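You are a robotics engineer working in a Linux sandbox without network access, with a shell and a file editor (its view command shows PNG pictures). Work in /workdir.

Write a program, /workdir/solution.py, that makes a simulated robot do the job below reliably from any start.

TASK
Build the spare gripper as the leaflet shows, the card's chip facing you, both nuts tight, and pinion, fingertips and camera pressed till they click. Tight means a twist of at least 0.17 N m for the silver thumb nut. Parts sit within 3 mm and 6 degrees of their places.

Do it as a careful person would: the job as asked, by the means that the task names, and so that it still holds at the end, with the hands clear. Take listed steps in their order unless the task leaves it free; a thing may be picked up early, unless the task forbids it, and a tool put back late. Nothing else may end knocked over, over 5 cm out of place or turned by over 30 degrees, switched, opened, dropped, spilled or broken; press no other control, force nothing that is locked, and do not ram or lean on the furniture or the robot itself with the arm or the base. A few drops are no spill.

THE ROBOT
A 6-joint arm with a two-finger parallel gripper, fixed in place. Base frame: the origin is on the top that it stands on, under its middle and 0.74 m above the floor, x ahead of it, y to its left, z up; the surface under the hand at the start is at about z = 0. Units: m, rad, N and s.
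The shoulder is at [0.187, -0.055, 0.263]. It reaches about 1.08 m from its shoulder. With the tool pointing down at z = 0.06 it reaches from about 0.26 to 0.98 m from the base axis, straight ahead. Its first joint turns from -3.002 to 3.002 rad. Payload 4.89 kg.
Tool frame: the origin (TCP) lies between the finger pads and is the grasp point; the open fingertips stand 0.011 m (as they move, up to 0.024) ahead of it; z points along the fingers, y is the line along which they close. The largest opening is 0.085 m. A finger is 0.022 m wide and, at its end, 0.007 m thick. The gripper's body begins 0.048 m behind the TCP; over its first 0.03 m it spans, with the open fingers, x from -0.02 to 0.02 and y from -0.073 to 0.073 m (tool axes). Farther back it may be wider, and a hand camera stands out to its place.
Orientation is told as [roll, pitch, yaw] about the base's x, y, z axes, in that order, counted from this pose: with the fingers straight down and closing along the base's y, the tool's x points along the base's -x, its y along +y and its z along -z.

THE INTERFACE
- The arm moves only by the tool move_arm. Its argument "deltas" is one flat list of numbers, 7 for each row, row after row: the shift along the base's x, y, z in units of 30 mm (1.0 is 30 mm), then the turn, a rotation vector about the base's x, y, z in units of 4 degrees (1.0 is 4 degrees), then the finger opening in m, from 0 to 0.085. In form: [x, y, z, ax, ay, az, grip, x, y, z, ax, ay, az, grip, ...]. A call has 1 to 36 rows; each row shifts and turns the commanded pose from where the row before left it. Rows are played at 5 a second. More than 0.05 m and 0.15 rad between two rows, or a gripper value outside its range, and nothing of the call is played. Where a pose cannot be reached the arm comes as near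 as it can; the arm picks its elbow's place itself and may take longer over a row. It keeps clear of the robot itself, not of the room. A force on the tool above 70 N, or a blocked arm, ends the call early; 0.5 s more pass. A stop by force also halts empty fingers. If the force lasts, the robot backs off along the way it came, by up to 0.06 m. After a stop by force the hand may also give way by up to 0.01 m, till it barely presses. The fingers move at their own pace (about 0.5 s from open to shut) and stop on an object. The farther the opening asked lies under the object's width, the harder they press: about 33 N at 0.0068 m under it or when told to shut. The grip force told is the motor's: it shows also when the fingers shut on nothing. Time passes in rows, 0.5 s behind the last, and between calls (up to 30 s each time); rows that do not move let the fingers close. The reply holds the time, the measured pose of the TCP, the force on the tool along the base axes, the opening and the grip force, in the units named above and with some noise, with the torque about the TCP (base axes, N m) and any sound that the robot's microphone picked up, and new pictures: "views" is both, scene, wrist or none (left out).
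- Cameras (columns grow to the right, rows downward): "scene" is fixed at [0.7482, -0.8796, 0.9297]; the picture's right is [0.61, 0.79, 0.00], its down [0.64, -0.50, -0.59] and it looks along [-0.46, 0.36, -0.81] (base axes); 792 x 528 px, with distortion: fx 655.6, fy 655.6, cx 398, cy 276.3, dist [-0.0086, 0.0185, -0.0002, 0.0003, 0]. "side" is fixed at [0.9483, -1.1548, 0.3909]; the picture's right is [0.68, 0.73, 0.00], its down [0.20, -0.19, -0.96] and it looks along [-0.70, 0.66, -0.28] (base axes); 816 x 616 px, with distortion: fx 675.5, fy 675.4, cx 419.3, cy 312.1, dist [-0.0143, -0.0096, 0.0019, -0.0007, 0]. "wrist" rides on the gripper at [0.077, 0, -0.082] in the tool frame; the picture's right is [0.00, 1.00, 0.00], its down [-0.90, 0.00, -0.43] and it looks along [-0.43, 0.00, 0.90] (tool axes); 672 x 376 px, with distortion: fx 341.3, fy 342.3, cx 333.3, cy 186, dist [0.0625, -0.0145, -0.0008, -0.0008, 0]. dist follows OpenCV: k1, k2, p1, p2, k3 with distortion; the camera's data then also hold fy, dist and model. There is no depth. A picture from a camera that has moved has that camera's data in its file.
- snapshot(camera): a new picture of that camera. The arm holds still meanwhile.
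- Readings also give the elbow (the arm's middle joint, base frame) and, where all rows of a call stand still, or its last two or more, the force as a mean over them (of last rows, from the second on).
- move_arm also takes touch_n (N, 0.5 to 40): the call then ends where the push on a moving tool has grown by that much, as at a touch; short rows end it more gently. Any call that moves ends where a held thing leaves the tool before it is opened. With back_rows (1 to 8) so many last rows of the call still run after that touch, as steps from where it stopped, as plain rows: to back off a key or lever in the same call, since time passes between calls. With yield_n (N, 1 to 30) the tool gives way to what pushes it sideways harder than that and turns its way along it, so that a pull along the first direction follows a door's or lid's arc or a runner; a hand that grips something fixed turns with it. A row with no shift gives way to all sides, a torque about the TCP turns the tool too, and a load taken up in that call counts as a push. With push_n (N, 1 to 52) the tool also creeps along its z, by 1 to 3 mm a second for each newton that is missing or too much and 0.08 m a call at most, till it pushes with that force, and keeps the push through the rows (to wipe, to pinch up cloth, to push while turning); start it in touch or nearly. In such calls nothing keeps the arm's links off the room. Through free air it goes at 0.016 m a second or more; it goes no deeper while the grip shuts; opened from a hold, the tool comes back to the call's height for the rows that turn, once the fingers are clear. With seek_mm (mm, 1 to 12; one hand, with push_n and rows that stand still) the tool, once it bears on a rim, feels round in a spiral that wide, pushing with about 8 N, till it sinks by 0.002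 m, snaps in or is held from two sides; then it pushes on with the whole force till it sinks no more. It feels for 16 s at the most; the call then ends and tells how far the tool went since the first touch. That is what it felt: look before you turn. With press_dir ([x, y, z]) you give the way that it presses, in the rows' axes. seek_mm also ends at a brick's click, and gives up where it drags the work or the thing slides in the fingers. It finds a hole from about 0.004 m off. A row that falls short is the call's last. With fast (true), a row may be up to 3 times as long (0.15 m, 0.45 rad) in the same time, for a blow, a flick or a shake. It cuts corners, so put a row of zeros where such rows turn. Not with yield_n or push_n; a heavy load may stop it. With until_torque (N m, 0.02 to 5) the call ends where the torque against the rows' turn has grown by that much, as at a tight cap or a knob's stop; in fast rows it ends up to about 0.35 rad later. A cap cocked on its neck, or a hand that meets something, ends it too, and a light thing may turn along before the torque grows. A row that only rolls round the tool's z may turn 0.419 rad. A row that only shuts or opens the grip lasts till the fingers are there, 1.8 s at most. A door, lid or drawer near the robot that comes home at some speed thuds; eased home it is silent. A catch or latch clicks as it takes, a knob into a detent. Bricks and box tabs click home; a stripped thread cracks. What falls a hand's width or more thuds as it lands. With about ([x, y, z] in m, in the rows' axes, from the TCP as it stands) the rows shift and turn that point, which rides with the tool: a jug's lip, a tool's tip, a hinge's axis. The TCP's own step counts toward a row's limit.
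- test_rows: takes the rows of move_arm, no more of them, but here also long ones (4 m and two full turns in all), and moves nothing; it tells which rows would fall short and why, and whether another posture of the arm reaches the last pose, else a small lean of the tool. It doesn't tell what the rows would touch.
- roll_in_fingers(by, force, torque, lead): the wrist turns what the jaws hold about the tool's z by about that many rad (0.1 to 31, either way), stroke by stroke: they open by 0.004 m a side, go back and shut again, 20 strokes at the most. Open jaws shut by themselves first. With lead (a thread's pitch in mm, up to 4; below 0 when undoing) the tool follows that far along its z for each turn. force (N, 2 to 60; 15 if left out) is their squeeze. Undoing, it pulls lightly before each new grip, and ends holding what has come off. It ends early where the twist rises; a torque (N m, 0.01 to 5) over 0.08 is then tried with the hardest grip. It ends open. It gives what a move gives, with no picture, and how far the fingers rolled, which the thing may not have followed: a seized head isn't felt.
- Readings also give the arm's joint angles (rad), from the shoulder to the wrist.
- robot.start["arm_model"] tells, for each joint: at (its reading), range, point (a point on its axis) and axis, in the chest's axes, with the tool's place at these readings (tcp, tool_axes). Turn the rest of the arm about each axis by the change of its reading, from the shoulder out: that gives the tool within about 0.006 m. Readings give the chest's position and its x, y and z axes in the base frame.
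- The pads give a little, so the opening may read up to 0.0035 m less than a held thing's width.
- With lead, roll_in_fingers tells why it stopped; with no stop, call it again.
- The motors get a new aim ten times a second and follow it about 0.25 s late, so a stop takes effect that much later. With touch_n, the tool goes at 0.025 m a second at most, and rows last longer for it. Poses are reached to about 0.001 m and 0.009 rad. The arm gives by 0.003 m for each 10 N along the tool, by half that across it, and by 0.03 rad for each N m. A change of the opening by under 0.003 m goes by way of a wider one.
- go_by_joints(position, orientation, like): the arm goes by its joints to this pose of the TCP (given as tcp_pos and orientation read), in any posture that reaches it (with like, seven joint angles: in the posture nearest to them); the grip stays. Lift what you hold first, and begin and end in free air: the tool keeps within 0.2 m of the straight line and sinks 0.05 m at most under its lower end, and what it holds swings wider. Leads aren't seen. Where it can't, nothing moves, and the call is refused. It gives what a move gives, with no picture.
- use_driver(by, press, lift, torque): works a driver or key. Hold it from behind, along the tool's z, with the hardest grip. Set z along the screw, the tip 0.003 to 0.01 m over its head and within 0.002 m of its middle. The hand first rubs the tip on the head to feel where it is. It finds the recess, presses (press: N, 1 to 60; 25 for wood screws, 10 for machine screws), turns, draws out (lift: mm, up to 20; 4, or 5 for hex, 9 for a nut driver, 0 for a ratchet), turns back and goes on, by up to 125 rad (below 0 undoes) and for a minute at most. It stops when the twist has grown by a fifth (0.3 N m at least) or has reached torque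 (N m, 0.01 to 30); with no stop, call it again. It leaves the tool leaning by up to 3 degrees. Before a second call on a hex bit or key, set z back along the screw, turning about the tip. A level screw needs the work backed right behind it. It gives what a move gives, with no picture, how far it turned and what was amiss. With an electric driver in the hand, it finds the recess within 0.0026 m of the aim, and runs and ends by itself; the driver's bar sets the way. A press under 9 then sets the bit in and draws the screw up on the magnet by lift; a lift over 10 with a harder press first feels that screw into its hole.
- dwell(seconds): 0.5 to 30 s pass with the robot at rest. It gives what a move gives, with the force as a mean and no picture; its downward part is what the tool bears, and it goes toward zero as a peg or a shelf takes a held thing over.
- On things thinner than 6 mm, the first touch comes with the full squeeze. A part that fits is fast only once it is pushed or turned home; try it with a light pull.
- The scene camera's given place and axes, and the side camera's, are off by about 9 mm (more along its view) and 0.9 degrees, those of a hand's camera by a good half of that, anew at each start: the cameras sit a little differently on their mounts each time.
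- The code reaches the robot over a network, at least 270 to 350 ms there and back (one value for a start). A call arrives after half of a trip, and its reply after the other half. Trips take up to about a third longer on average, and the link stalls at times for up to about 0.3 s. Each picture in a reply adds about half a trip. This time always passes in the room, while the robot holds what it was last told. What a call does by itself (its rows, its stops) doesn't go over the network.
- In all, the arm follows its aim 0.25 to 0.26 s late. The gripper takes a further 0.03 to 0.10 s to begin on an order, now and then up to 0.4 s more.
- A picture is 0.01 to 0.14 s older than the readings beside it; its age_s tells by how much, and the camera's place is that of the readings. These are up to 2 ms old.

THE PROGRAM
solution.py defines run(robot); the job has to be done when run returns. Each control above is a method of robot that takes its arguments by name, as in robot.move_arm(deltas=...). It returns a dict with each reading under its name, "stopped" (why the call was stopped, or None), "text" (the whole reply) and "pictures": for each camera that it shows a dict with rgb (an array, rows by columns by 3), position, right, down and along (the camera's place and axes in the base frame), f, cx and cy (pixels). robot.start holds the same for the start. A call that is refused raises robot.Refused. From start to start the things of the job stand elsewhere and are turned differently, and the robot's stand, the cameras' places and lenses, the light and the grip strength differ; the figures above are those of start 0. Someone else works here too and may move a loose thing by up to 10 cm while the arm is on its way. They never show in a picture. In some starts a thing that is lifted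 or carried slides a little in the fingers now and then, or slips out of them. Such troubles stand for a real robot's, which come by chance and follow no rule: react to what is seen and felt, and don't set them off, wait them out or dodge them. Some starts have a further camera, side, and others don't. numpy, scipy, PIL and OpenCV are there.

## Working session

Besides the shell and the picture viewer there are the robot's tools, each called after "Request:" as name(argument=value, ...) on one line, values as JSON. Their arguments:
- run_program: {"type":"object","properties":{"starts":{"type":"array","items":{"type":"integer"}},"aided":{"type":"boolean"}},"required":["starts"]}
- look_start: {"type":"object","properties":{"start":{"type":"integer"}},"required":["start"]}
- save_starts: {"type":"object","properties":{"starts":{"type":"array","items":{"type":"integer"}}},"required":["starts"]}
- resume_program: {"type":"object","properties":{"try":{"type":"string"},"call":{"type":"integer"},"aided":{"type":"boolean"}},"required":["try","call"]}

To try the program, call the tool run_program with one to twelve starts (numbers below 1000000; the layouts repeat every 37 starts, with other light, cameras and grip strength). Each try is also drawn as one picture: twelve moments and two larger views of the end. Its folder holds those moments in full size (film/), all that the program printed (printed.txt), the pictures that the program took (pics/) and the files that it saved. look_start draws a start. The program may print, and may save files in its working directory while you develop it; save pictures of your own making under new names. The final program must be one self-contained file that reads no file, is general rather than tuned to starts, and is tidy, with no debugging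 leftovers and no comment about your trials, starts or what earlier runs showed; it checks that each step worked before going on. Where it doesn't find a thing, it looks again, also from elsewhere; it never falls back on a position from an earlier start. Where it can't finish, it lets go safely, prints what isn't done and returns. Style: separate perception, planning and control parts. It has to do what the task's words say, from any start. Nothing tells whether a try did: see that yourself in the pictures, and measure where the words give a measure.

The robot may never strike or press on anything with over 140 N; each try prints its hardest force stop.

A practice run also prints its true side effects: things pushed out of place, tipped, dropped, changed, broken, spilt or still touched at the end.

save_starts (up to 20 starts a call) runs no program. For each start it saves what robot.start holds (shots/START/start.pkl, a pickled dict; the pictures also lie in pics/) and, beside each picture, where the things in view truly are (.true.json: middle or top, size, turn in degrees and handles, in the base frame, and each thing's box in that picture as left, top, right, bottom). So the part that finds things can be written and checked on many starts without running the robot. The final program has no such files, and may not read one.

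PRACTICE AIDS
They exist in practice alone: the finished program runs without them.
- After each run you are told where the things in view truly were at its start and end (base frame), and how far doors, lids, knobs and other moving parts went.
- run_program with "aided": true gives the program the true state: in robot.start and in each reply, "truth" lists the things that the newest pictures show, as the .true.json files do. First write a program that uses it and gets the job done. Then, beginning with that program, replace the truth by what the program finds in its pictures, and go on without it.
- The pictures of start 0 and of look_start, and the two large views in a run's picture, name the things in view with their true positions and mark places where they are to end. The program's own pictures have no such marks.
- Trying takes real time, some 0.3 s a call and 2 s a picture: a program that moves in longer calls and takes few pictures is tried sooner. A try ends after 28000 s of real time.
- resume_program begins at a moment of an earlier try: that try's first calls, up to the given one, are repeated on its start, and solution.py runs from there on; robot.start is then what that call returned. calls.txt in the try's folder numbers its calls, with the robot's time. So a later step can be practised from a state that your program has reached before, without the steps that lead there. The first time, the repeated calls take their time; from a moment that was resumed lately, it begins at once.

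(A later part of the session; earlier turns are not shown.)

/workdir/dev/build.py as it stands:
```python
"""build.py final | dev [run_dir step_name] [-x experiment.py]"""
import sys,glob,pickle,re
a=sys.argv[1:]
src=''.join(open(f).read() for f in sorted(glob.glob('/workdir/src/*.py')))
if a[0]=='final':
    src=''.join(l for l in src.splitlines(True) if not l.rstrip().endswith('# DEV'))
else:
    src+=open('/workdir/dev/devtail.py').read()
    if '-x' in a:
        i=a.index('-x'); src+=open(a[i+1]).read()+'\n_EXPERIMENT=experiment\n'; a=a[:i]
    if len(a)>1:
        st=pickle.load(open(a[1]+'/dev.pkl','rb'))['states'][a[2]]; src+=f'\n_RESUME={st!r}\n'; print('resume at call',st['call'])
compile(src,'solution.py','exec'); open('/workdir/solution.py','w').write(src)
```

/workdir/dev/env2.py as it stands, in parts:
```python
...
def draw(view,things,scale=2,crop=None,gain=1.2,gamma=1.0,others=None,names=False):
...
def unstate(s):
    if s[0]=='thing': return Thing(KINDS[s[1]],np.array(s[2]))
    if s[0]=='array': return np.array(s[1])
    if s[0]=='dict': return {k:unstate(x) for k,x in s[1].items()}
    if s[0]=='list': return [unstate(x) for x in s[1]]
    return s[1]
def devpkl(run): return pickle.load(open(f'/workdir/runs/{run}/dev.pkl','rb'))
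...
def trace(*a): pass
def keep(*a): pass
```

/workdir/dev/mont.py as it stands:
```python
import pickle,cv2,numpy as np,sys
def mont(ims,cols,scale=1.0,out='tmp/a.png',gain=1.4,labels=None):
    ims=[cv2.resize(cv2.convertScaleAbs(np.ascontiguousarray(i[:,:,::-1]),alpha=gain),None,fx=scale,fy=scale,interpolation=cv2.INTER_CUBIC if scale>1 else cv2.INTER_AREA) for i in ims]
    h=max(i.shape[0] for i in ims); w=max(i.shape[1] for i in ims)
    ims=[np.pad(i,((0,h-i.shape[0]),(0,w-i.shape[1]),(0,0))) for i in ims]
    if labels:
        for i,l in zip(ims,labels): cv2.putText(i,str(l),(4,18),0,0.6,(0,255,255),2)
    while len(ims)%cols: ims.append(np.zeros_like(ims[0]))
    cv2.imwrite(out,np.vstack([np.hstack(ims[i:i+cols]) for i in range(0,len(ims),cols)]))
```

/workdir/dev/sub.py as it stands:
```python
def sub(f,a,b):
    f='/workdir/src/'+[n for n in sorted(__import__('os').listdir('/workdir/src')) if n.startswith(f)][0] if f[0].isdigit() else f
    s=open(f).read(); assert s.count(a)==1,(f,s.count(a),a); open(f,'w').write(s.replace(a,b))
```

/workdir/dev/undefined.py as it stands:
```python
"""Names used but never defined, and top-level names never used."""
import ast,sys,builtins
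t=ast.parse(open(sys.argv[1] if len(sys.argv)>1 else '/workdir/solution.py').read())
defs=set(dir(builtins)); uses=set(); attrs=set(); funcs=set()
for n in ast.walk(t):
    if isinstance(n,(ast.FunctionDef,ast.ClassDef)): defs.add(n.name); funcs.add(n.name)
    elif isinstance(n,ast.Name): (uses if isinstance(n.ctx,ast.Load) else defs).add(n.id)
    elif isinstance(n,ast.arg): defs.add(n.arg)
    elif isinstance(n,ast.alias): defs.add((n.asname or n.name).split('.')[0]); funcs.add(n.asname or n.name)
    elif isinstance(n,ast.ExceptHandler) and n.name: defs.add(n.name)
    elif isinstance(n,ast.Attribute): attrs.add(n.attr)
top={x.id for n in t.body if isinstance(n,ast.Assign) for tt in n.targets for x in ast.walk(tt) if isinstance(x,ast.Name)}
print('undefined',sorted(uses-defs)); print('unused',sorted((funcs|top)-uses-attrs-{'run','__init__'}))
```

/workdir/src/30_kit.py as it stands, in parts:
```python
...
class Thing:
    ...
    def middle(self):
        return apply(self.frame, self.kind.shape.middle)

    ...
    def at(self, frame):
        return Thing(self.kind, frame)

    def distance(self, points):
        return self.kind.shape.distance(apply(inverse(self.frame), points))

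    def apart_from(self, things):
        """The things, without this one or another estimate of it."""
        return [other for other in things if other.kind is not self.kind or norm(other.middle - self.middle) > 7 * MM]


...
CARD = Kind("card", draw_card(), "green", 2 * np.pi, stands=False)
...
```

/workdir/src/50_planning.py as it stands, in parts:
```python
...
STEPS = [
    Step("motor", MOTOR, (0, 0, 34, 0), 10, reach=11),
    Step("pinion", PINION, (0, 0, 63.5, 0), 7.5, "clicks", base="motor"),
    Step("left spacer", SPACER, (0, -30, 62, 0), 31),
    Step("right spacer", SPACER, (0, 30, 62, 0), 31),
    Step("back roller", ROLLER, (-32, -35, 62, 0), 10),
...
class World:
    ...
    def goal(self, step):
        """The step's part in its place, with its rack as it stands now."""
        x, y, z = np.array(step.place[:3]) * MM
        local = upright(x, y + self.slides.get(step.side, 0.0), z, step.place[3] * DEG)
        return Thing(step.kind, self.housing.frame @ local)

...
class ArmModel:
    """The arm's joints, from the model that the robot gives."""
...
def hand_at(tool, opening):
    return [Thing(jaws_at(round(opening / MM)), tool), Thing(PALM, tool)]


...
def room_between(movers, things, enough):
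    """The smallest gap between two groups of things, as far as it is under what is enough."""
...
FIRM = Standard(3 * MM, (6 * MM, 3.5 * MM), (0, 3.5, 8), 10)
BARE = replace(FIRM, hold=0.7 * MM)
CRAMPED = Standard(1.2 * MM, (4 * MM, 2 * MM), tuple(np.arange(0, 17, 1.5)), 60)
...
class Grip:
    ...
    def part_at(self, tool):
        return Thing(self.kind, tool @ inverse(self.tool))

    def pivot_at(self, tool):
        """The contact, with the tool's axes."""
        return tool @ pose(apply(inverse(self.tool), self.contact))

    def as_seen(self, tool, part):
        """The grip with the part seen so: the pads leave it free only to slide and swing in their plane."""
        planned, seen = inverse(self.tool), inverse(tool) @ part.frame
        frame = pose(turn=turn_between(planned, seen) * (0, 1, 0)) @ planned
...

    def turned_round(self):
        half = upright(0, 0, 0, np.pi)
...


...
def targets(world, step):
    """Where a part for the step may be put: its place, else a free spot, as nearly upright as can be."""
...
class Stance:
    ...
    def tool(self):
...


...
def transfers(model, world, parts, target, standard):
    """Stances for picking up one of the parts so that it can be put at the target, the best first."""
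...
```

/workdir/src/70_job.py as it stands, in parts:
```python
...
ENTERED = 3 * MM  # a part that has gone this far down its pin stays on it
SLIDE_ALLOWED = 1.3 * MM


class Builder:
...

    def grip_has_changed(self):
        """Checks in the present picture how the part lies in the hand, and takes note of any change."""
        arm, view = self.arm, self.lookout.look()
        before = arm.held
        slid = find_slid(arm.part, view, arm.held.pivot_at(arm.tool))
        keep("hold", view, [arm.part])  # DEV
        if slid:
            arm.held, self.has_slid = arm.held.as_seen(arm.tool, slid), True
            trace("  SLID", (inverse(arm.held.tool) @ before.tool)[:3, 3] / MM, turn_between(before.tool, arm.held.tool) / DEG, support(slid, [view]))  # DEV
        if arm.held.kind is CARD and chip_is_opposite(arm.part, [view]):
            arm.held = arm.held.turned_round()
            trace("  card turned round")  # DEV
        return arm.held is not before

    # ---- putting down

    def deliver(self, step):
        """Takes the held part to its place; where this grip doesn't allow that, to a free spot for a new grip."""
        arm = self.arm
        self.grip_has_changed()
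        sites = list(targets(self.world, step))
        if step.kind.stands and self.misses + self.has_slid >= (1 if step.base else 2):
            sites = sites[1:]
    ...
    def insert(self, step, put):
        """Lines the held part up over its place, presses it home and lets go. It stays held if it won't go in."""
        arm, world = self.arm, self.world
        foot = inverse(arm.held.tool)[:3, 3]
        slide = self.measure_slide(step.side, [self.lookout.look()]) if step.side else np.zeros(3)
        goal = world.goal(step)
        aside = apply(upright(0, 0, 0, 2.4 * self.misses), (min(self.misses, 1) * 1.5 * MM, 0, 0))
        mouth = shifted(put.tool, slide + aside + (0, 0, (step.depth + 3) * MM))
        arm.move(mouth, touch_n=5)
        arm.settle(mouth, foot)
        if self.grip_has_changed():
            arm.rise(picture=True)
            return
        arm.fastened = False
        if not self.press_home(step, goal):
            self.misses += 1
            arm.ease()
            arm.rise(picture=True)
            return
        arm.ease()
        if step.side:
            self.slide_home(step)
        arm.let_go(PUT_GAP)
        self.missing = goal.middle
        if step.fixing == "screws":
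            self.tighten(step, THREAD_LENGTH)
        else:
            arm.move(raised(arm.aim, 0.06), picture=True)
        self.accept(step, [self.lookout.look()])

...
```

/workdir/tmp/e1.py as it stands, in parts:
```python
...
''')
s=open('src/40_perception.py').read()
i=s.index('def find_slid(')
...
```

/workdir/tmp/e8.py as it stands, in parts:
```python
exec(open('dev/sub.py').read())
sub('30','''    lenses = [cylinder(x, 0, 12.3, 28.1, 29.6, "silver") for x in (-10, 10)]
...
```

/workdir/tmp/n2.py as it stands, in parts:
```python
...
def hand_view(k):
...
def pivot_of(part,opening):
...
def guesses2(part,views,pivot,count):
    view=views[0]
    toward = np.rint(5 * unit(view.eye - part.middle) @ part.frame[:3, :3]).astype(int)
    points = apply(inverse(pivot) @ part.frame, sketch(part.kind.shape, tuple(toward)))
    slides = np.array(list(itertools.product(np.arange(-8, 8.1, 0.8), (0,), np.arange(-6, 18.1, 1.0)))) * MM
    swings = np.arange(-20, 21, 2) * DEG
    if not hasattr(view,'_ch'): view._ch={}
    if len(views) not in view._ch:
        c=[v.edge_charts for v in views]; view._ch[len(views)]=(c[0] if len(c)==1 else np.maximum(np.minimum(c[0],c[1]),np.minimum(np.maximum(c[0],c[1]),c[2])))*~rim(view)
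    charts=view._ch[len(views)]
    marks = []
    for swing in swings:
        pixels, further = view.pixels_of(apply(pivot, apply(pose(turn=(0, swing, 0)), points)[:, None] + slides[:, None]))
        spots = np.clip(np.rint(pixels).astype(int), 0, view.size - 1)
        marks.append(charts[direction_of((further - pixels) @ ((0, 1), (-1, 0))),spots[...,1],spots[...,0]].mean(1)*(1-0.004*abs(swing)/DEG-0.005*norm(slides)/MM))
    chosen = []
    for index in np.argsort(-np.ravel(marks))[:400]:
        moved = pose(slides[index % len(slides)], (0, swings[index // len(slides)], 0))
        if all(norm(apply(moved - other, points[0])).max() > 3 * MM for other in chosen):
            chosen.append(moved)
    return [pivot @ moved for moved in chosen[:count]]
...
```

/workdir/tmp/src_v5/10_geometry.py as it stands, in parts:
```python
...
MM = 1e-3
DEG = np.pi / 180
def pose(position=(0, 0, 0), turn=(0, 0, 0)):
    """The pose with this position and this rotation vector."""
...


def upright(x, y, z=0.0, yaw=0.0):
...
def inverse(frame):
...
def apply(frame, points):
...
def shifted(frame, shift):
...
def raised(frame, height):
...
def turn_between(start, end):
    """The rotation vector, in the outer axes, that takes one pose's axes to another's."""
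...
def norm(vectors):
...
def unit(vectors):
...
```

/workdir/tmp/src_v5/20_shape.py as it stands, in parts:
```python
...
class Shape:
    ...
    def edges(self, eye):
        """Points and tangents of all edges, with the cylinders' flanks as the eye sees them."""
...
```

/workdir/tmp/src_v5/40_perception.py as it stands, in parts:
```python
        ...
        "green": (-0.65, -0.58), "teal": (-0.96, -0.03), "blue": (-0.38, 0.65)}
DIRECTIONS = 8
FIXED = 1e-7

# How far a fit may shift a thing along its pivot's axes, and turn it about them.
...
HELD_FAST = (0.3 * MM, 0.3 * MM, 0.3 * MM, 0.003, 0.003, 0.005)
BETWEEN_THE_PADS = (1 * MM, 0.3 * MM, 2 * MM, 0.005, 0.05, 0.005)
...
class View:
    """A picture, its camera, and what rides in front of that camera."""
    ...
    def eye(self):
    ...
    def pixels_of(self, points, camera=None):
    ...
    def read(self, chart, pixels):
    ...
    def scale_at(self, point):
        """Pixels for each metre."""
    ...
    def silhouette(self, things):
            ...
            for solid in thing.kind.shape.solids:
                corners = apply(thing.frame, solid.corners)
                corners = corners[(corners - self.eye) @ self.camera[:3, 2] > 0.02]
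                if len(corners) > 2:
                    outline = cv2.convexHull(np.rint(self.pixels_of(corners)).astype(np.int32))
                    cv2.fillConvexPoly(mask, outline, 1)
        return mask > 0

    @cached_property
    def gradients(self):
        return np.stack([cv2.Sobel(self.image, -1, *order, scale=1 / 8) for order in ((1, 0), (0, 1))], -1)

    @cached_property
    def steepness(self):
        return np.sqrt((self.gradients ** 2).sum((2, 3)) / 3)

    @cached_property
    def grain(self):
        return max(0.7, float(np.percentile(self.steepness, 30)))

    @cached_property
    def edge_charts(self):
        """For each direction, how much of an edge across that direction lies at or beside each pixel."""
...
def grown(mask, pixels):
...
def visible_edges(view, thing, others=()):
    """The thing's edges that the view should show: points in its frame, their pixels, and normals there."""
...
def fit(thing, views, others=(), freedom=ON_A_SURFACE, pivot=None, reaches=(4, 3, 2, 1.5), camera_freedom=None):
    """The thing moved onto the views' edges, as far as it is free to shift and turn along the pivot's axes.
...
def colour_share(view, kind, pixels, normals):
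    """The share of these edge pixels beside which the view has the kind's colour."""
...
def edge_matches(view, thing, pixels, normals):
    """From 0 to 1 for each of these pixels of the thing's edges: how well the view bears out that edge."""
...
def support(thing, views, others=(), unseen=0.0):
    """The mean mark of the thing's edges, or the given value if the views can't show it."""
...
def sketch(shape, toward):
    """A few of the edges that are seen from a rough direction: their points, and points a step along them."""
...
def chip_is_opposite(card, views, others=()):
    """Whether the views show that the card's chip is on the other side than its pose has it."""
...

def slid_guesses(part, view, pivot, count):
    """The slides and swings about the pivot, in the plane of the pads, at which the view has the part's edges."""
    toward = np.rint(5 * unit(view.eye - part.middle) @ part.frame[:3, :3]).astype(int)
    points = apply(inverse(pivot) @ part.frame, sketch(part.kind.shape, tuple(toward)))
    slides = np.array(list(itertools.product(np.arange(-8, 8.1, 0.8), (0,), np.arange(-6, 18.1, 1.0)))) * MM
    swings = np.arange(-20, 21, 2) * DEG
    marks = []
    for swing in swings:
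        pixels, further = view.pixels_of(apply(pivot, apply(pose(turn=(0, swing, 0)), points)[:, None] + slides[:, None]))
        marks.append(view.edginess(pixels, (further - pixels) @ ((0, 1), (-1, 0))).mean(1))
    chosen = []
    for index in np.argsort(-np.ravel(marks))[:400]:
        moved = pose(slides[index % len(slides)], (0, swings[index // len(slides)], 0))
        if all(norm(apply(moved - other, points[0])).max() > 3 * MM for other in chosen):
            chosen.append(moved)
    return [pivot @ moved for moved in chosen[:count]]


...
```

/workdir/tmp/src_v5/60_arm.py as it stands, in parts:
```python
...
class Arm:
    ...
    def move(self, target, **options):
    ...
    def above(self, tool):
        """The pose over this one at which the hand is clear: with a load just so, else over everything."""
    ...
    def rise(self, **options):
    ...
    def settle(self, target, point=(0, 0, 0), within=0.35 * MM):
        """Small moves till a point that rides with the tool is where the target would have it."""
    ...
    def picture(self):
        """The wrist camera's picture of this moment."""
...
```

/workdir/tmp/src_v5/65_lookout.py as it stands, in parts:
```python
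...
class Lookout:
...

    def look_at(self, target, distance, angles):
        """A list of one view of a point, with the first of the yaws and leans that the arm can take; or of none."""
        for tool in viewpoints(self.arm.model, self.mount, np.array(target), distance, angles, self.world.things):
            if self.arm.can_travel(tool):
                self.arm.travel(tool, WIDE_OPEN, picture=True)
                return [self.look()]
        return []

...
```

View /workdir/tmp/a.png

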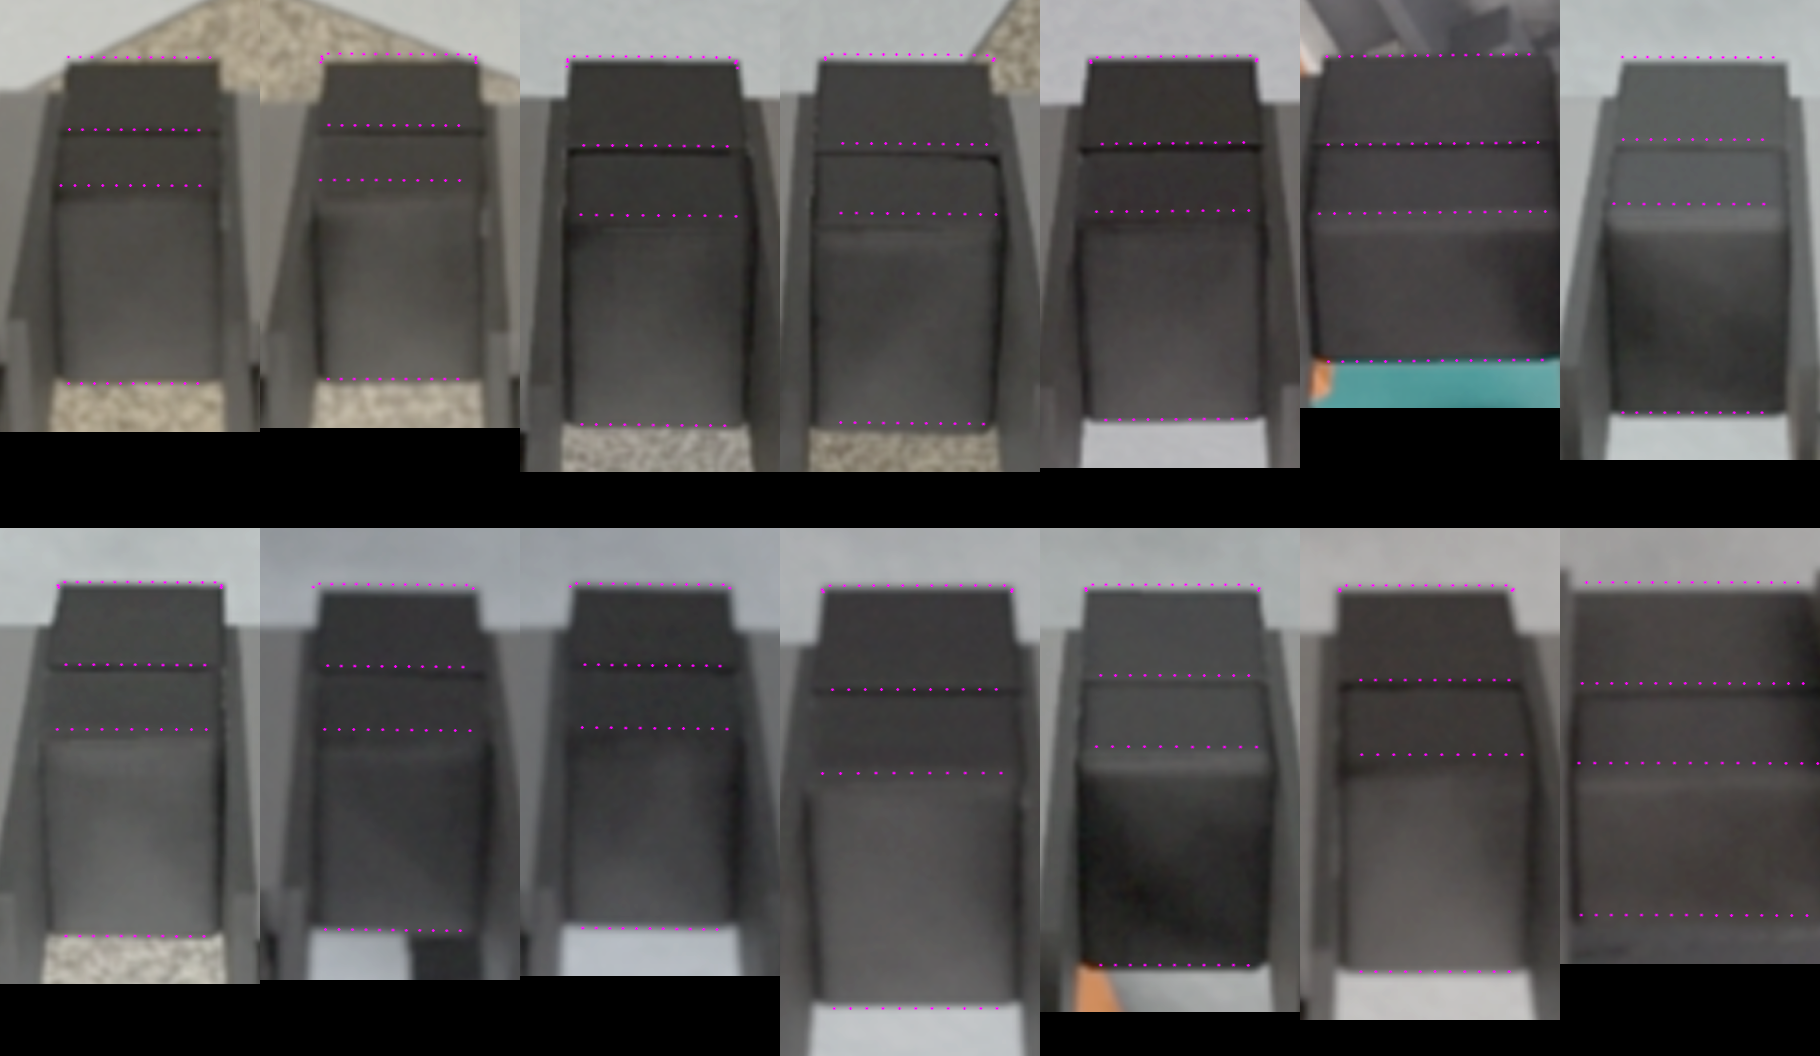

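```bash
cd /workdir; export OMP_NUM_THREADS=1 OPENBLAS_NUM_THREADS=1; python3 - <<'E'
exec(open('dev/sub.py').read())
s=open('src/40_perception.py').read()
s=s[:s.index('def slid_guesses')]+'''def slid_guesses(part, views, pivot, count):
    """The slides and swings about the pivot, in the plane of the pads, at which most views have the part's edges."""
    view = views[0]
    toward = np.rint(5 * unit(view.eye - part.middle) @ part.frame[:3, :3]).astype(int)
    points = apply(inverse(pivot) @ part.frame, sketch(part.kind.shape, tuple(toward)))
    slides = np.array(list(itertools.product(np.arange(-8, 8.1, 0.8), (0,), np.arange(-6, 18.1, 1.0)))) * MM
    swings = np.arange(-20, 21, 2) * DEG
    marks = []
    for swing in swings:
        swung = apply(pose(turn=(0, swing, 0)), points)
        pixels, further = view.pixels_of(apply(pivot, swung[:, None] + slides[:, None]))
        edginess = np.median([other.edginess(pixels, (further - pixels) @ ACROSS) for other in views], axis=0)
        likelihoods = 1 - 0.004 * abs(swing) / DEG - 0.005 * norm(slides) / MM
        marks.append((edginess * ~view.read(view.riders_rim, pixels)).mean(1) * likelihoods)
    chosen = []
    for index in np.argsort(-np.ravel(marks))[:400]:
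        moved = pose(slides[index % len(slides)], (0, swings[index // len(slides)], 0))
        if all(norm(apply(moved - other, points[0])).max() > 3 * MM for other in chosen):
            chosen.append(moved)
    return [pivot @ moved for moved in chosen[:count]]


def evidence_for(part, views):
    """The length of a held part's edges that most views bear out, the length they should show, and the colour share.

    Edges in line count once, and those along the jaws' outline not at all.
    """
    view = views[0]
    _, pixels, normals = visible_edges(view, part)
    own = ~view.read(view.riders_rim, pixels)
    if not own.any():
        return 0.0, 1.0, 0.0
    pixels, normals, step = pixels[own], normals[own], part.kind.shape.spacing * view.scale_at(part.middle)
    lengths = 1 / np.maximum(0, 1 - cdist(pixels, pixels) / step).sum(1)
    matches = np.median([edge_matches(other, part, pixels, normals) for other in views], axis=0)
    return matches @ lengths, lengths.sum(), np.mean([colour_share(other, part.kind, pixels, normals) for other in views])


def find_slid(part, views, pivot):
    """A held part, if it has clearly slid or swung about the pivot between the pads. Else None.

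    All is in the tool's frame, where the part stands still from view to view while its background shifts.
    """
    guesses = [fit(part, views, (), HELD_FAST, pivot, (3, 2, 1.5))]
    guesses += [fit(part.at(moved @ inverse(pivot) @ part.frame), views, (), BETWEEN_THE_PADS, moved, (3, 2, 1.5))
                for moved in [pivot] + slid_guesses(part, views, pivot, 6)]
    borne_out, shown, colours = np.transpose([evidence_for(guess, views) for guess in guesses])
    sight = unit(part.middle - views[0].eye)
    doubts = np.array([0.01 * abs((guess.middle - part.middle) @ sight) / MM
                       + 0.006 * norm(turn_between(part.frame, guess.frame)) / DEG for guess in guesses])
    merits = (borne_out - 0.4 * shown) / shown[0] - doubts - (colours < colours[0] - 0.25)
    best = np.argmax(merits)
    aside = norm(np.cross(unit(part.corners - views[0].eye), guesses[best].corners - part.corners)).max()
    is_clear = merits[best] > merits[0] + 0.08 and borne_out[best] > max(0.4 * shown[best], 1.1 * borne_out[0])
    return guesses[best] if is_clear and aside > 2 * MM else None


'''
s=s.replace('@ ((0, 1), (-1, 0))','@ ACROSS').replace('DIRECTIONS = 8\n','DIRECTIONS = 8\nACROSS = np.array([(0, 1), (-1, 0)])  # turns a direction in a picture by a right angle\n')
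open('src/40_perception.py','w').write(s)
sub('40','''    @cached_property
    def gradients(self):''','''    @cached_property
    def riders_rim(self):
        mask = self.silhouette(self.riders)
        return grown(mask, 2) & grown(~mask, 2)

    @cached_property
    def gradients(self):''')
sub('65','''    def look_at(self, target, distance, angles):''','''    def look_in_hand(self):
        """The present view, in the tool's frame."""
        view = View(self.arm.picture(), hand_at(np.eye(4), self.arm.opening)[:1])
        view.camera = self.mount @ self.correction
        return view

    def look_at_load(self):
        """Three views in the tool's frame, a little apart and clear of the work."""
        high, views = raised(self.arm.above(self.arm.aim), 0.01), []
        self.arm.move(high)
        for aside in (-5 * MM, 5 * MM, 0.0):
            self.arm.move(high @ pose((aside, aside, 0)), picture=True)
            views.append(self.look_in_hand())
        return views

    def look_at(self, target, distance, angles):''')
s=open('src/70_job.py').read()
a,b=s.index('    def grip_has_changed'),s.index('    # ---- putting down')
s=s[:a]+'''    def grip_has_changed(self):
        """Checks how the part lies in the hand. If it has moved, this is noted, and the hand is clear of the work."""
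        arm, before, start = self.arm, self.arm.held, self.arm.aim
        part, pivot = before.part_at(np.eye(4)), before.pivot_at(np.eye(4))
        views = [self.lookout.look_in_hand()]
        keep("hold", views[0], [part])  # DEV
        if find_slid(part, views, pivot) or (part.kind is CARD and chip_is_opposite(part, views)):
            views = self.lookout.look_at_load()
            slid = find_slid(part, views, pivot)
            trace("  SUSPECT", part.kind.name, slid is not None)  # DEV
            for view in views: keep("load", view, [slid or part])  # DEV
            if slid:
                arm.held, self.has_slid = before.as_seen(np.eye(4), slid), True
                trace("  SLID", (inverse(arm.held.tool) @ before.tool)[:3, 3] / MM, turn_between(before.tool, arm.held.tool) / DEG, support(slid, views))  # DEV
            if part.kind is CARD and chip_is_opposite(slid or part, views):
                arm.held = arm.held.turned_round()
                trace("  card turned round")  # DEV
            if arm.held is before:
                arm.move(start, touch_n=5, picture=True)
        return arm.held is not before

'''+s[b:]
open('src/70_job.py','w').write(s)
sub('70','''        arm.move(mouth, touch_n=5)
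        arm.settle(mouth, foot)
        if self.grip_has_changed():
            arm.rise(picture=True)
            return
        arm.fastened = False
''','''        arm.move(mouth, touch_n=5, picture=True)
        if self.grip_has_changed():
            return
        arm.settle(mouth, foot)
        arm.fastened = False
''')
E
cat > tmp/n12.py <<'E'
import sys; w=int(sys.argv[1]); sys.argv=sys.argv[:1]
exec(open('tmp/n2.py').read())
def err(true,f):
    e=inverse(true)@f; return np.array([norm(e[:2,3])/MM, e[2,3]/MM, norm(turn_between(true,f))/DEG])
for h in [h for h in H if h['slid']][w::2]:
    vs=[hand_view(k) for k in h['ks']]; p=vs[0].part; pv=pivot_of(p,vs[0].opening); out=[]
    for v in vs[:5]:
        s=find_slid(p,[v],pv); out.append(f"{v.call}{'*' if v.call in h['slid'] else ''}:{None if s is None else err(p.frame,s.frame)}")
    s=find_slid(p,vs[-3:],pv)
    print(h['run'],h['kind'],*out,'| multi',None if s is None else err(p.frame,s.frame),'| old',err(p.frame,vs[-1].part.frame),flush=True)
E
(timeout 500 python3 tmp/n12.py 0 > tmp/o0 & timeout 500 python3 tmp/n12.py 1 >tmp/o1; wait); sort tmp/o0 tmp/o1
```

```text
020_start11 finger 430:None 433*:[ 0.9 -4.6  0.4] 435:[ 1.2 -4.7  0.5] 441:[ 0.5 -4.4  0.3] | multi [ 1.1 -5.   0.4] | old [ 0.5 -4.8  0.4]
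020_start11 rack 238*:[ 5.1 -6.9 14. ] 240:[ 5.6 -6.9 13.7] 246:[ 5.7 -6.  13.7] | multi [ 4.4 -3.6 18. ] | old [ 5.3 -6.8 14. ]
020_start3 fingertip 512*:[  2.2 -18.1   1.9] 514*:[  2.8 -17.8   2.1] 516:[  2.7 -17.2   2.2] 519:[  3.5 -17.1   3.8] | multi [  3.2 -17.    2.4] | old [ 7.6 -3.8 30.6]
020_start3 thumb nut 294*:[0.5 3.4 0.4] 296:[0.8 3.2 0. ] 302:[0.7 3.3 0.1] | multi [0.6 3.3 0.2] | old [0.3 3.5 0.7]
020_start6 rack 235*:[ 2.9 -3.1  7.1] 237:[ 1.9 -1.4  6.7] 243:[ 2.3 -1.5  6.6] | multi [ 2.3 -1.6  7.3] | old [ 2.8 -2.5  7.4]
021_start14 rack 215*:[ 2.9 -2.8  8. ] 217:[ 3.1 -2.6  7.9] 223:[ 3.2 -2.9  7.7] | multi [ 2.8 -3.1  7.8] | old [ 1.7 -3.9  7.5]
021_start14 rack 241:None 244*:[ 1.6 -3.7  1.6] 246:[ 1.5 -3.7  1.7] 248:[ 1.6 -3.8  1.9] | multi None | old [ 1.7 -3.3  1.5]
021_start18 rack 269:None 272*:[ 3.2 -3.8  2.6] 274:[ 3.2 -3.4  3. ] 280:[ 3.1 -3.4  2.9] | multi None | old [ 3.  -3.7  2.6]
021_start29 pinion 99*:[6.2 5.3 2.5] 101:None 103:None | multi None | old [6.4 5.7 2.2]
024_start15 bracket 39:None 41*:[5.1 0.7 5.2] 43:[5.3 0.9 5.1] 49:[4.9 0.4 5.1] | multi None | old [5.1 0.8 5.2]
024_start16 bracket 40:None 42*:[ 2.1 -2.4  2.4] 44*:None 46:None 52:None | multi None | old [ 1.8 -0.1  1.5]
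024_start17 bracket 43*:None 45:None 51:None | multi None | old [ 7.2 -0.2  6.2]
024_start17 card 65:None 67*:[2.5 0.6 3.2] 69*:None 71:None 73:[ 2.7 -0.2  3.4] | multi None | old [1.5 1.3 0.6]
024_start18 card 63:None 65*:None 67:None 69:None | multi None | old [ 2.1 -4.2  0.8]
024_start24 bracket 41:None 43:None 49*:None 50:None 52:None | multi None | old [1.8 1.  0.1]
026_start30 bracket 251*:[14.1 -0.3  1.5] 253*:None 255:None 261:None | multi None | old [ 0.6 -0.8  1.5]
026_start30 camera 302:None 305:[ 0.9 -2.4  5.8] 308*:[ 0.5 -2.2  6. ] 309:[ 0.7 -2.8  5.9] 311:[ 0.5 -2.   6. ] | multi [ 0.5 -1.9  6.1] | old [6.3 2.3 8.6]
027_start41 bracket 352*:[ 9.4 -4.9  8.7] 354:[10.7 -0.6  8. ] 360*:[12.2 -2.8 10.2] 361:[10.4 -1.3  8.1] 363:[ 9.9 -4.8  8.8] | multi [12.7 -2.7 10.6] | old [12.1 -2.8 10.2]
027_start41 finger 449:None 452:[ 0.8 -0.3  3. ] 455*:[ 0.8 -0.   3. ] 456:[ 0.7 -0.3  2.9] 458:[ 0.9 -0.   3.2] | multi [0.8 0.1 3.2] | old [0.7 0.2 3.2]
027_start44 bracket 324*:[2.1 0.9 2. ] 326*:None 328*:None 330:[2.1 0.6 1.7] 336*:[ 3.7 -2.1  3.9] | multi [1.8 1.2 1.9] | old [ 3.8 -1.8  3.9]
027_start44 finger 506:None 508:None 510*:None 511:None 513:None | multi None | old [1.4 1.5 0.6]
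027_start44 fingertip 603:None 606*:[2.  0.9 1.2] 608:[1.8 0.3 2.4] 612:[1.9 0.2 2.3] | multi [1.9 0.2 2.3] | old [ 0.5  6.8 14.2]
027_start44 fingertip 713:None 715*:None 717:None 723:[ 3.8 -0.8  1.3] | multi None | old [ 4.2 -4.6  7.1]
027_start51 card 368:None 370*:None 372:None 376:None | multi None | old [2.7 1.5 1.7]
027_start54 bracket 368:None 370*:[ 2.6 -5.4  2.1] 372:[ 2.3 -6.4  1.8] 378:[ 2.2 -5.3  2.1] | multi [ 2.5 -5.9  2. ] | old [ 1.9 -7.7  2.3]
027_start66 finger 394:None 396*:None 398:None 402:None | multi None | old [ 1.8 -1.5  0.8]
```

```bash
cd /workdir; export OMP_NUM_THREADS=1 OPENBLAS_NUM_THREADS=1; cat > tmp/n13.py <<'E'
import sys; sys.argv=sys.argv[:1]
exec(open('tmp/n2.py').read())
def err(true,f):
    e=inverse(true)@f; return np.array([norm(e[:2,3])/MM, e[2,3]/MM, norm(turn_between(true,f))/DEG])
ims=[]
for run,call in [('024_start15',41),('021_start18',272),('024_start17',43)]:
    h=next(h for h in H if h['run']==run and call in h['slid'])
    vs=[hand_view(k) for k in h['ks']]; part=vs[0].part; pivot=pivot_of(part,vs[0].opening); views=vs[-3:]
    print(run,[ (inverse(vs[0].camera)@v.camera)[:3,3]/MM for v in vs])
    guesses = [fit(part, views, (), HELD_FAST, pivot, (3, 2, 1.5))]
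    guesses += [fit(part.at(moved @ inverse(pivot) @ part.frame), views, (), BETWEEN_THE_PADS, moved, (3, 2, 1.5)) for moved in [pivot] + slid_guesses(part, views, pivot, 6)]
    guesses.append(vs[-1].part)
    for g in guesses: print('  ',err(part.frame,g.frame),np.array(evidence_for(g,views)),[round(evidence_for(g,[v])[0]) for v in views])
    for v in views: ims.append(draw(v,[guesses[0]],scale=2.5,crop=25,gain=1.0,others=[]))
mont(ims[:3]+ims[6:],6,gain=1.1)
E
python3 tmp/n13.py
```

```text
024_start15 [array([0., 0., 0.]), array([-0. ,  0. ,  0.1]), array([ 0.1, -0.2, -0.1]), array([0.1, 0.3, 0.2])]
   [ 0.8 -0.3  0.1] [49.  70.1  1. ] [50, 53, 50]
   [ 0.7 -2.6  1.3] [55.2 65.6  1. ] [55, 58, 45]
   [ 4.  -4.2  4.3] [58.4 63.9  1. ] [57, 51, 56]
   [ 1.  -4.   1.6] [56.  61.9  1. ] [55, 52, 53]
   [ 4.2 -1.9  4.5] [58.  67.2  1. ] [58, 56, 54]
   [ 4.4 -0.8  4.6] [57.2 70.2  1. ] [58, 54, 58]
   [ 0.7 -6.2  0.3] [61.7 67.   1. ] [62, 46, 56]
   [ 0.4 -3.9  1.1] [58.3 63.5  1. ] [57, 53, 56]
   [5.1 0.8 5.2] [65.7 75.3  1. ] [66, 50, 54]
021_start18 [array([0., 0., 0.]), array([-0.5,  1. ,  0.7]), array([0. , 1.1, 0.6]), array([0.1, 1. , 0.8])]
   [ 2.6 -2.9  1.8] [251.6 290.7   0.6] [235, 247, 246]
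   [ 3.1 -3.5  2.7] [262.1 290.4   0.6] [246, 266, 269]
   [ 3.1 -3.6  2.6] [261.1 290.5   0.6] [246, 266, 269]
   [ 3.1 -3.5  2.7] [261.8 290.4   0.6] [246, 266, 269]
   [ 3.1 -3.5  2.6] [261.4 290.4   0.6] [246, 266, 269]
   [ 3.2 -3.9  2.4] [256.1 290.5   0.6] [242, 261, 270]
   [ 3.4 -4.1  2.5] [248.5 290.4   0.6] [235, 254, 265]
   [ 3.1 -3.5  2.6] [261.5 290.4   0.6] [247, 266, 268]
   [ 3.  -3.7  2.6] [255.2 289.5   0.6] [238, 231, 256]
024_start17 [array([0., 0., 0.]), array([ 0.1, -0. ,  0.1]), array([-0. , -0.1,  0.1])]
   [ 0.4 -0.9  0.2] [58.4 66.9  1. ] [57, 59, 54]
   [ 0.5 -2.3  0.2] [59.5 66.8  1. ] [55, 60, 57]
   [ 5.4 -2.4  4.6] [54.6 61.9  1. ] [54, 58, 56]
   [ 0.4 -2.6  0.2] [59.4 66.8  1. ] [55, 60, 58]
   [ 0.5 -2.3  0.2] [59.5 66.8  1. ] [55, 60, 57]
   [ 0.5 -2.   0.3] [59.9 66.7  1. ] [56, 60, 57]
   [ 0.4 -2.8  0.2] [58.3 65.8  1. ] [54, 60, 58]
   [ 0.4 -2.6  0.2] [59.5 66.8  1. ] [55, 60, 57]
   [ 7.2 -0.2  6.2] [57.3 67.1  1. ] [61, 56, 49]
```

View /workdir/tmp/a.png

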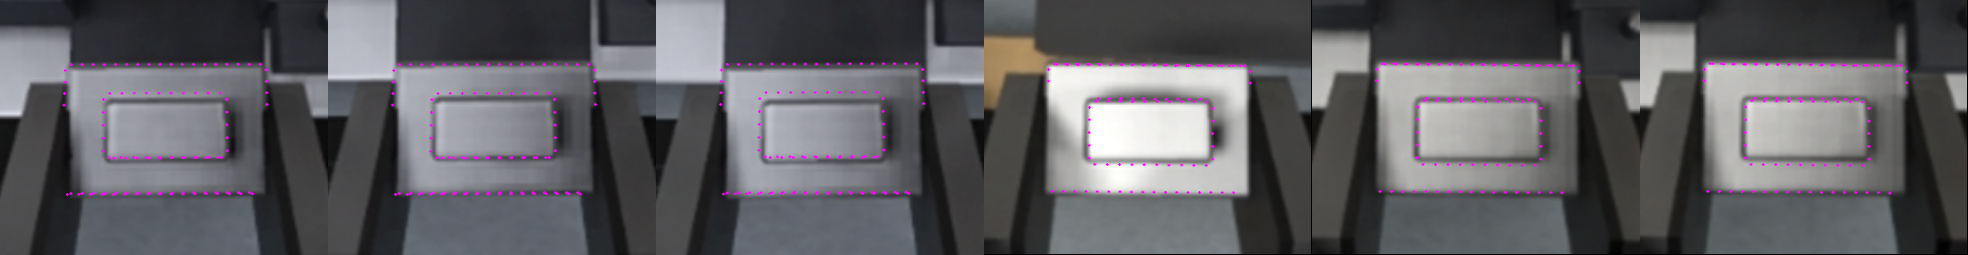

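```bash
cd /workdir; export OMP_NUM_THREADS=1 OPENBLAS_NUM_THREADS=1; python3 - <<'E'
exec(open('dev/sub.py').read())
sub('40','guesses = [fit(part, views, (), HELD_FAST, pivot, (3, 2, 1.5))]','guesses = [fit(part, views, (), HELD_FAST, pivot, (2, 1.5))]')
sub('70','''SLIDE_ALLOWED = 1.3 * MM
''','''SLIDE_ALLOWED = 1.3 * MM
OFFSETS = (0, 2.5, -2.5, 5, -5, 0, 7.5, -7.5)  # where (mm) to feel for a hole, miss after miss, in the plane of the pads
''')
sub('70','''        aside = apply(upright(0, 0, 0, 2.4 * self.misses), (min(self.misses, 1) * 1.5 * MM, 0, 0))
''','''        aside = OFFSETS[self.misses % len(OFFSETS)] * MM * unit(np.cross(put.tool[:3, 1], (0, 0, 1)))
''')
E
ls dev; cat dev/mock0.py | head -60; cat dev/ex_drop2.py
```

```text
base.py
build.py
devtail.py
env.py
env2.py
ex1.py
ex2.py
ex3.py
ex4.py
ex5.py
ex6.py
ex7.py
ex8.py
ex_body.py
ex_bracket.py
ex_drop.py
ex_drop2.py
ex_plan.py
ex_slip.py
fitdims.py
geo.py
mock0.py
mont.py
shape_dev.py
show.py
steps.py
sub.py
surveytest.py
undefined.py
util.py
view0.py
"""Kinematic smoke test of solution.py: no pictures but the start's."""
import sys,pickle,json,os,numpy as np
os.chdir('/workdir/tmp'); ns={}; exec(open('/workdir/solution.py').read(),ns); R=ns['Rotation']
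class Robot:
    class Refused(Exception): pass
    def __init__(s,n):
        s.start=pickle.load(open(f'/workdir/shots/{n}/start.pkl','rb')); s.start['truth']=json.load(open(f'/workdir/shots/{n}/pics/000_scene.true.json'))['things']; s.r=dict(s.start)
    def move_arm(s,deltas,**k):
        r=dict(s.r); p=np.array(r['tcp_pos']); q=R.from_euler('xyz',r['orientation'])
        for row in np.reshape(deltas,(-1,7)): p=p+row[:3]*.03; q=R.from_rotvec(np.radians(row[3:6]*4))*q
        r.update(tcp_pos=list(p),orientation=list(q.as_euler('xyz')),opening=row[6] or 0.024,stopped=None,text='time: 1\nstopped in row 1: x\nheard: snap'); s.r=r; return r
    def test_rows(s,deltas): return {'text':'every row is in reach'}
ns['run'](Robot(int(sys.argv[1]))); os.system("grep -v heard trace.txt | tail -8 | cut -c1-150")
_WHICH={102: 0, 78: 1, 60: 2, 62: 3, 87: 4, 104: 5}
_GROUPS=[['left spacer','right spacer','back roller','cover','left nut','card'],['motor','pinion','bracket','camera','card'],['left rack','right rack','left finger','left fingertip','left end stop'],
         ['left spacer','right spacer','cover','left nut','right nut','card'],['motor','front roller','right end stop','bracket','camera'],['left rack','right rack','right finger','right fingertip','back roller']]
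_NEEDS={'pinion':'motor','camera':'bracket','left finger':'left rack','right finger':'right rack','left fingertip':'left finger','right fingertip':'right finger','cover':'right spacer','left nut':'cover','right nut':'cover'}
_SPARED={'right spacer','left rack'}
def experiment(b):
    arm,w=b.arm,b.world; b.lookout.survey(); checkpoint(b,'motor')
    seed=int(abs(w.loose[0].middle[0])*1e5); rng=np.random.default_rng(seed)
    tr=arm.robot.start['truth']; tr=tr.get('things',tr) if isinstance(tr,dict) else tr
    cover=[t for t in tr if 'cover' in t['name']][0]
    group=_GROUPS[_WHICH[min(_WHICH,key=lambda k:abs(k-cover['yaw']))]]; dropped=set(_SPARED); deliver=b.deliver
    def dropping(step):
        if step.name in dropped: return deliver(step)
        dropped.add(step.name)
        bench=step.name in('card','right nut')
        for _ in range(60):
            if bench:
                spot=np.array([rng.uniform(0.2,0.45),arm.aim[1,3]+rng.uniform(-0.12,0.12),0.03])
                if min(t.distance(spot[None])[0] for t in w.things)<0.04 or not 0.36<norm(spot[:2])<0.88: continue
                tool=upright(0,0,0,rng.uniform(-0.4,0.4))@arm.aim@pose(turn=(0,rng.choice([-1,1])*rng.uniform(45,60)*DEG,0))
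            else:
                spot=w.goal(step).middle+np.r_[rng.uniform(-0.03,0.03,2),0]
                tool=upright(0,0,0,rng.uniform(-0.4,0.4))@arm.aim
            tool=arm.above(shifted(tool,spot-arm.held.part_at(tool).middle))
            if lean_of(tool)<61*DEG and arm.model.solve(tool,w.things) is not None and arm.can_travel(tool): break
        else: return deliver(step)
        arm.travel(tool); place=arm.part.middle; trace('DROP',step.name,place/MM,slant_of(arm.part.frame)/DEG)
        arm.let_go(8*MM); arm.play([],still=5); raise Lost(place)
    b.deliver=dropping
    for step in STEPS:
        if step.name not in group or (step.name in _NEEDS and _NEEDS[step.name] not in w.done): continue
        try: b.mount(step)
        except (Trouble,Hindered) as e:
            trace('FAILED',step.name,e); print('FAILED',step.name,e); b.missing=None
            try:
                if arm.held: arm.travel(arm.above(shifted(arm.aim,np.r_[w.free_spot(),0]-arm.aim[:3,3]))); arm.let_go(8*MM)
            except (Lost,Hindered): arm.held=None
    print(w.done)
```

```bash
cd /workdir; export OMP_NUM_THREADS=1 OPENBLAS_NUM_THREADS=1; cat > tmp/mc.py <<'E'
exec(open('dev/env2.py').read())
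runs=['027_start44','027_start51','027_start54','027_start66','027_start41']
S={r:devpkl(r)['states'] for r in runs}
def world(r,name):
    s=S[r][name]; return World(**{k:unstate(v) for k,v in s['world'].items()}),ArmModel(s['start'])
def sample(rng):
    r=rng.choice(runs); step=STEPS[rng.integers(20)]
    if step.name not in S[r]: return sample(rng)
    w,m=world(r,step.name); src=next(t for t in w.loose if t.kind is step.kind); w.loose.remove(src)
    while True:
        spot=src.middle+rng.uniform()*(w.goal(step).middle-src.middle)+rng.normal(0,0.04,3)
        rests=step.kind.rests[0 if step.kind.stands else 1:]; rest=rests[rng.integers(len(rests))]
        p=Thing(step.kind,upright(*spot[:2],0,rng.uniform(0,6.28))@shifted(rest,-apply(rest,step.kind.shape.middle)*(1,1,0)))
        if room_between([p],w.things,0.002)<0.0003 or min(t.distance(p.middle[None])[0] for t in w.things)<0: continue
        if rng.uniform()<0.5:
            a=rng.uniform(0,6.28); d=np.array([np.cos(a),np.sin(a),0])*0.001
            for _ in range(50):
                q=p.at(shifted(p.frame,d))
                if room_between([q],w.things,0.002)<0.0003: break
                p=q
        if -0.15<p.middle[0]<0.5: break
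    w.loose.append(p); return r,step,w,m,p
if __name__=='__main__':
    rng=np.random.default_rng(int(sys.argv[1])); out=[]
    for i in range(int(sys.argv[2])):
        r,step,w,m,p=sample(rng); t0=time.time(); res=None
        for si,std in enumerate((FIRM,BARE,CRAMPED)):
            for ti,t in enumerate(targets(w,step)):
                if next(transfers(m,w,[p],t,std),None): res=(si,ti); break
            if res: break
        near=sorted((room_between([p],[t],0.03)/MM,t.kind.name) for t in p.apart_from(w.things))[:2]
        print(i,r,step.name,(p.middle-w.housing.frame[:3,3])/MM,p.frame[2,:3],res,[(round(a),b) for a,b in near if a<30],round(time.time()-t0),flush=True)
        out.append((r,step.name,p.frame,res)); pickle.dump(out,open(f'tmp/mc_{sys.argv[1]}.pkl','wb'))
E
python3 dev/build.py dev && python3 dev/undefined.py; cp -r src tmp/src_v6; nohup python3 tmp/mc.py 0 150 > tmp/mc_0.log 2>&1 &
sleep 20; cat tmp/mc_0.log
```

```text
undefined []
unused ['_SHOW', '__getattr__', '_b64']
0 027_start41 right nut [166.6 108.2  11.7] [-1.  0.  0.] (0, 0) [] 1
```

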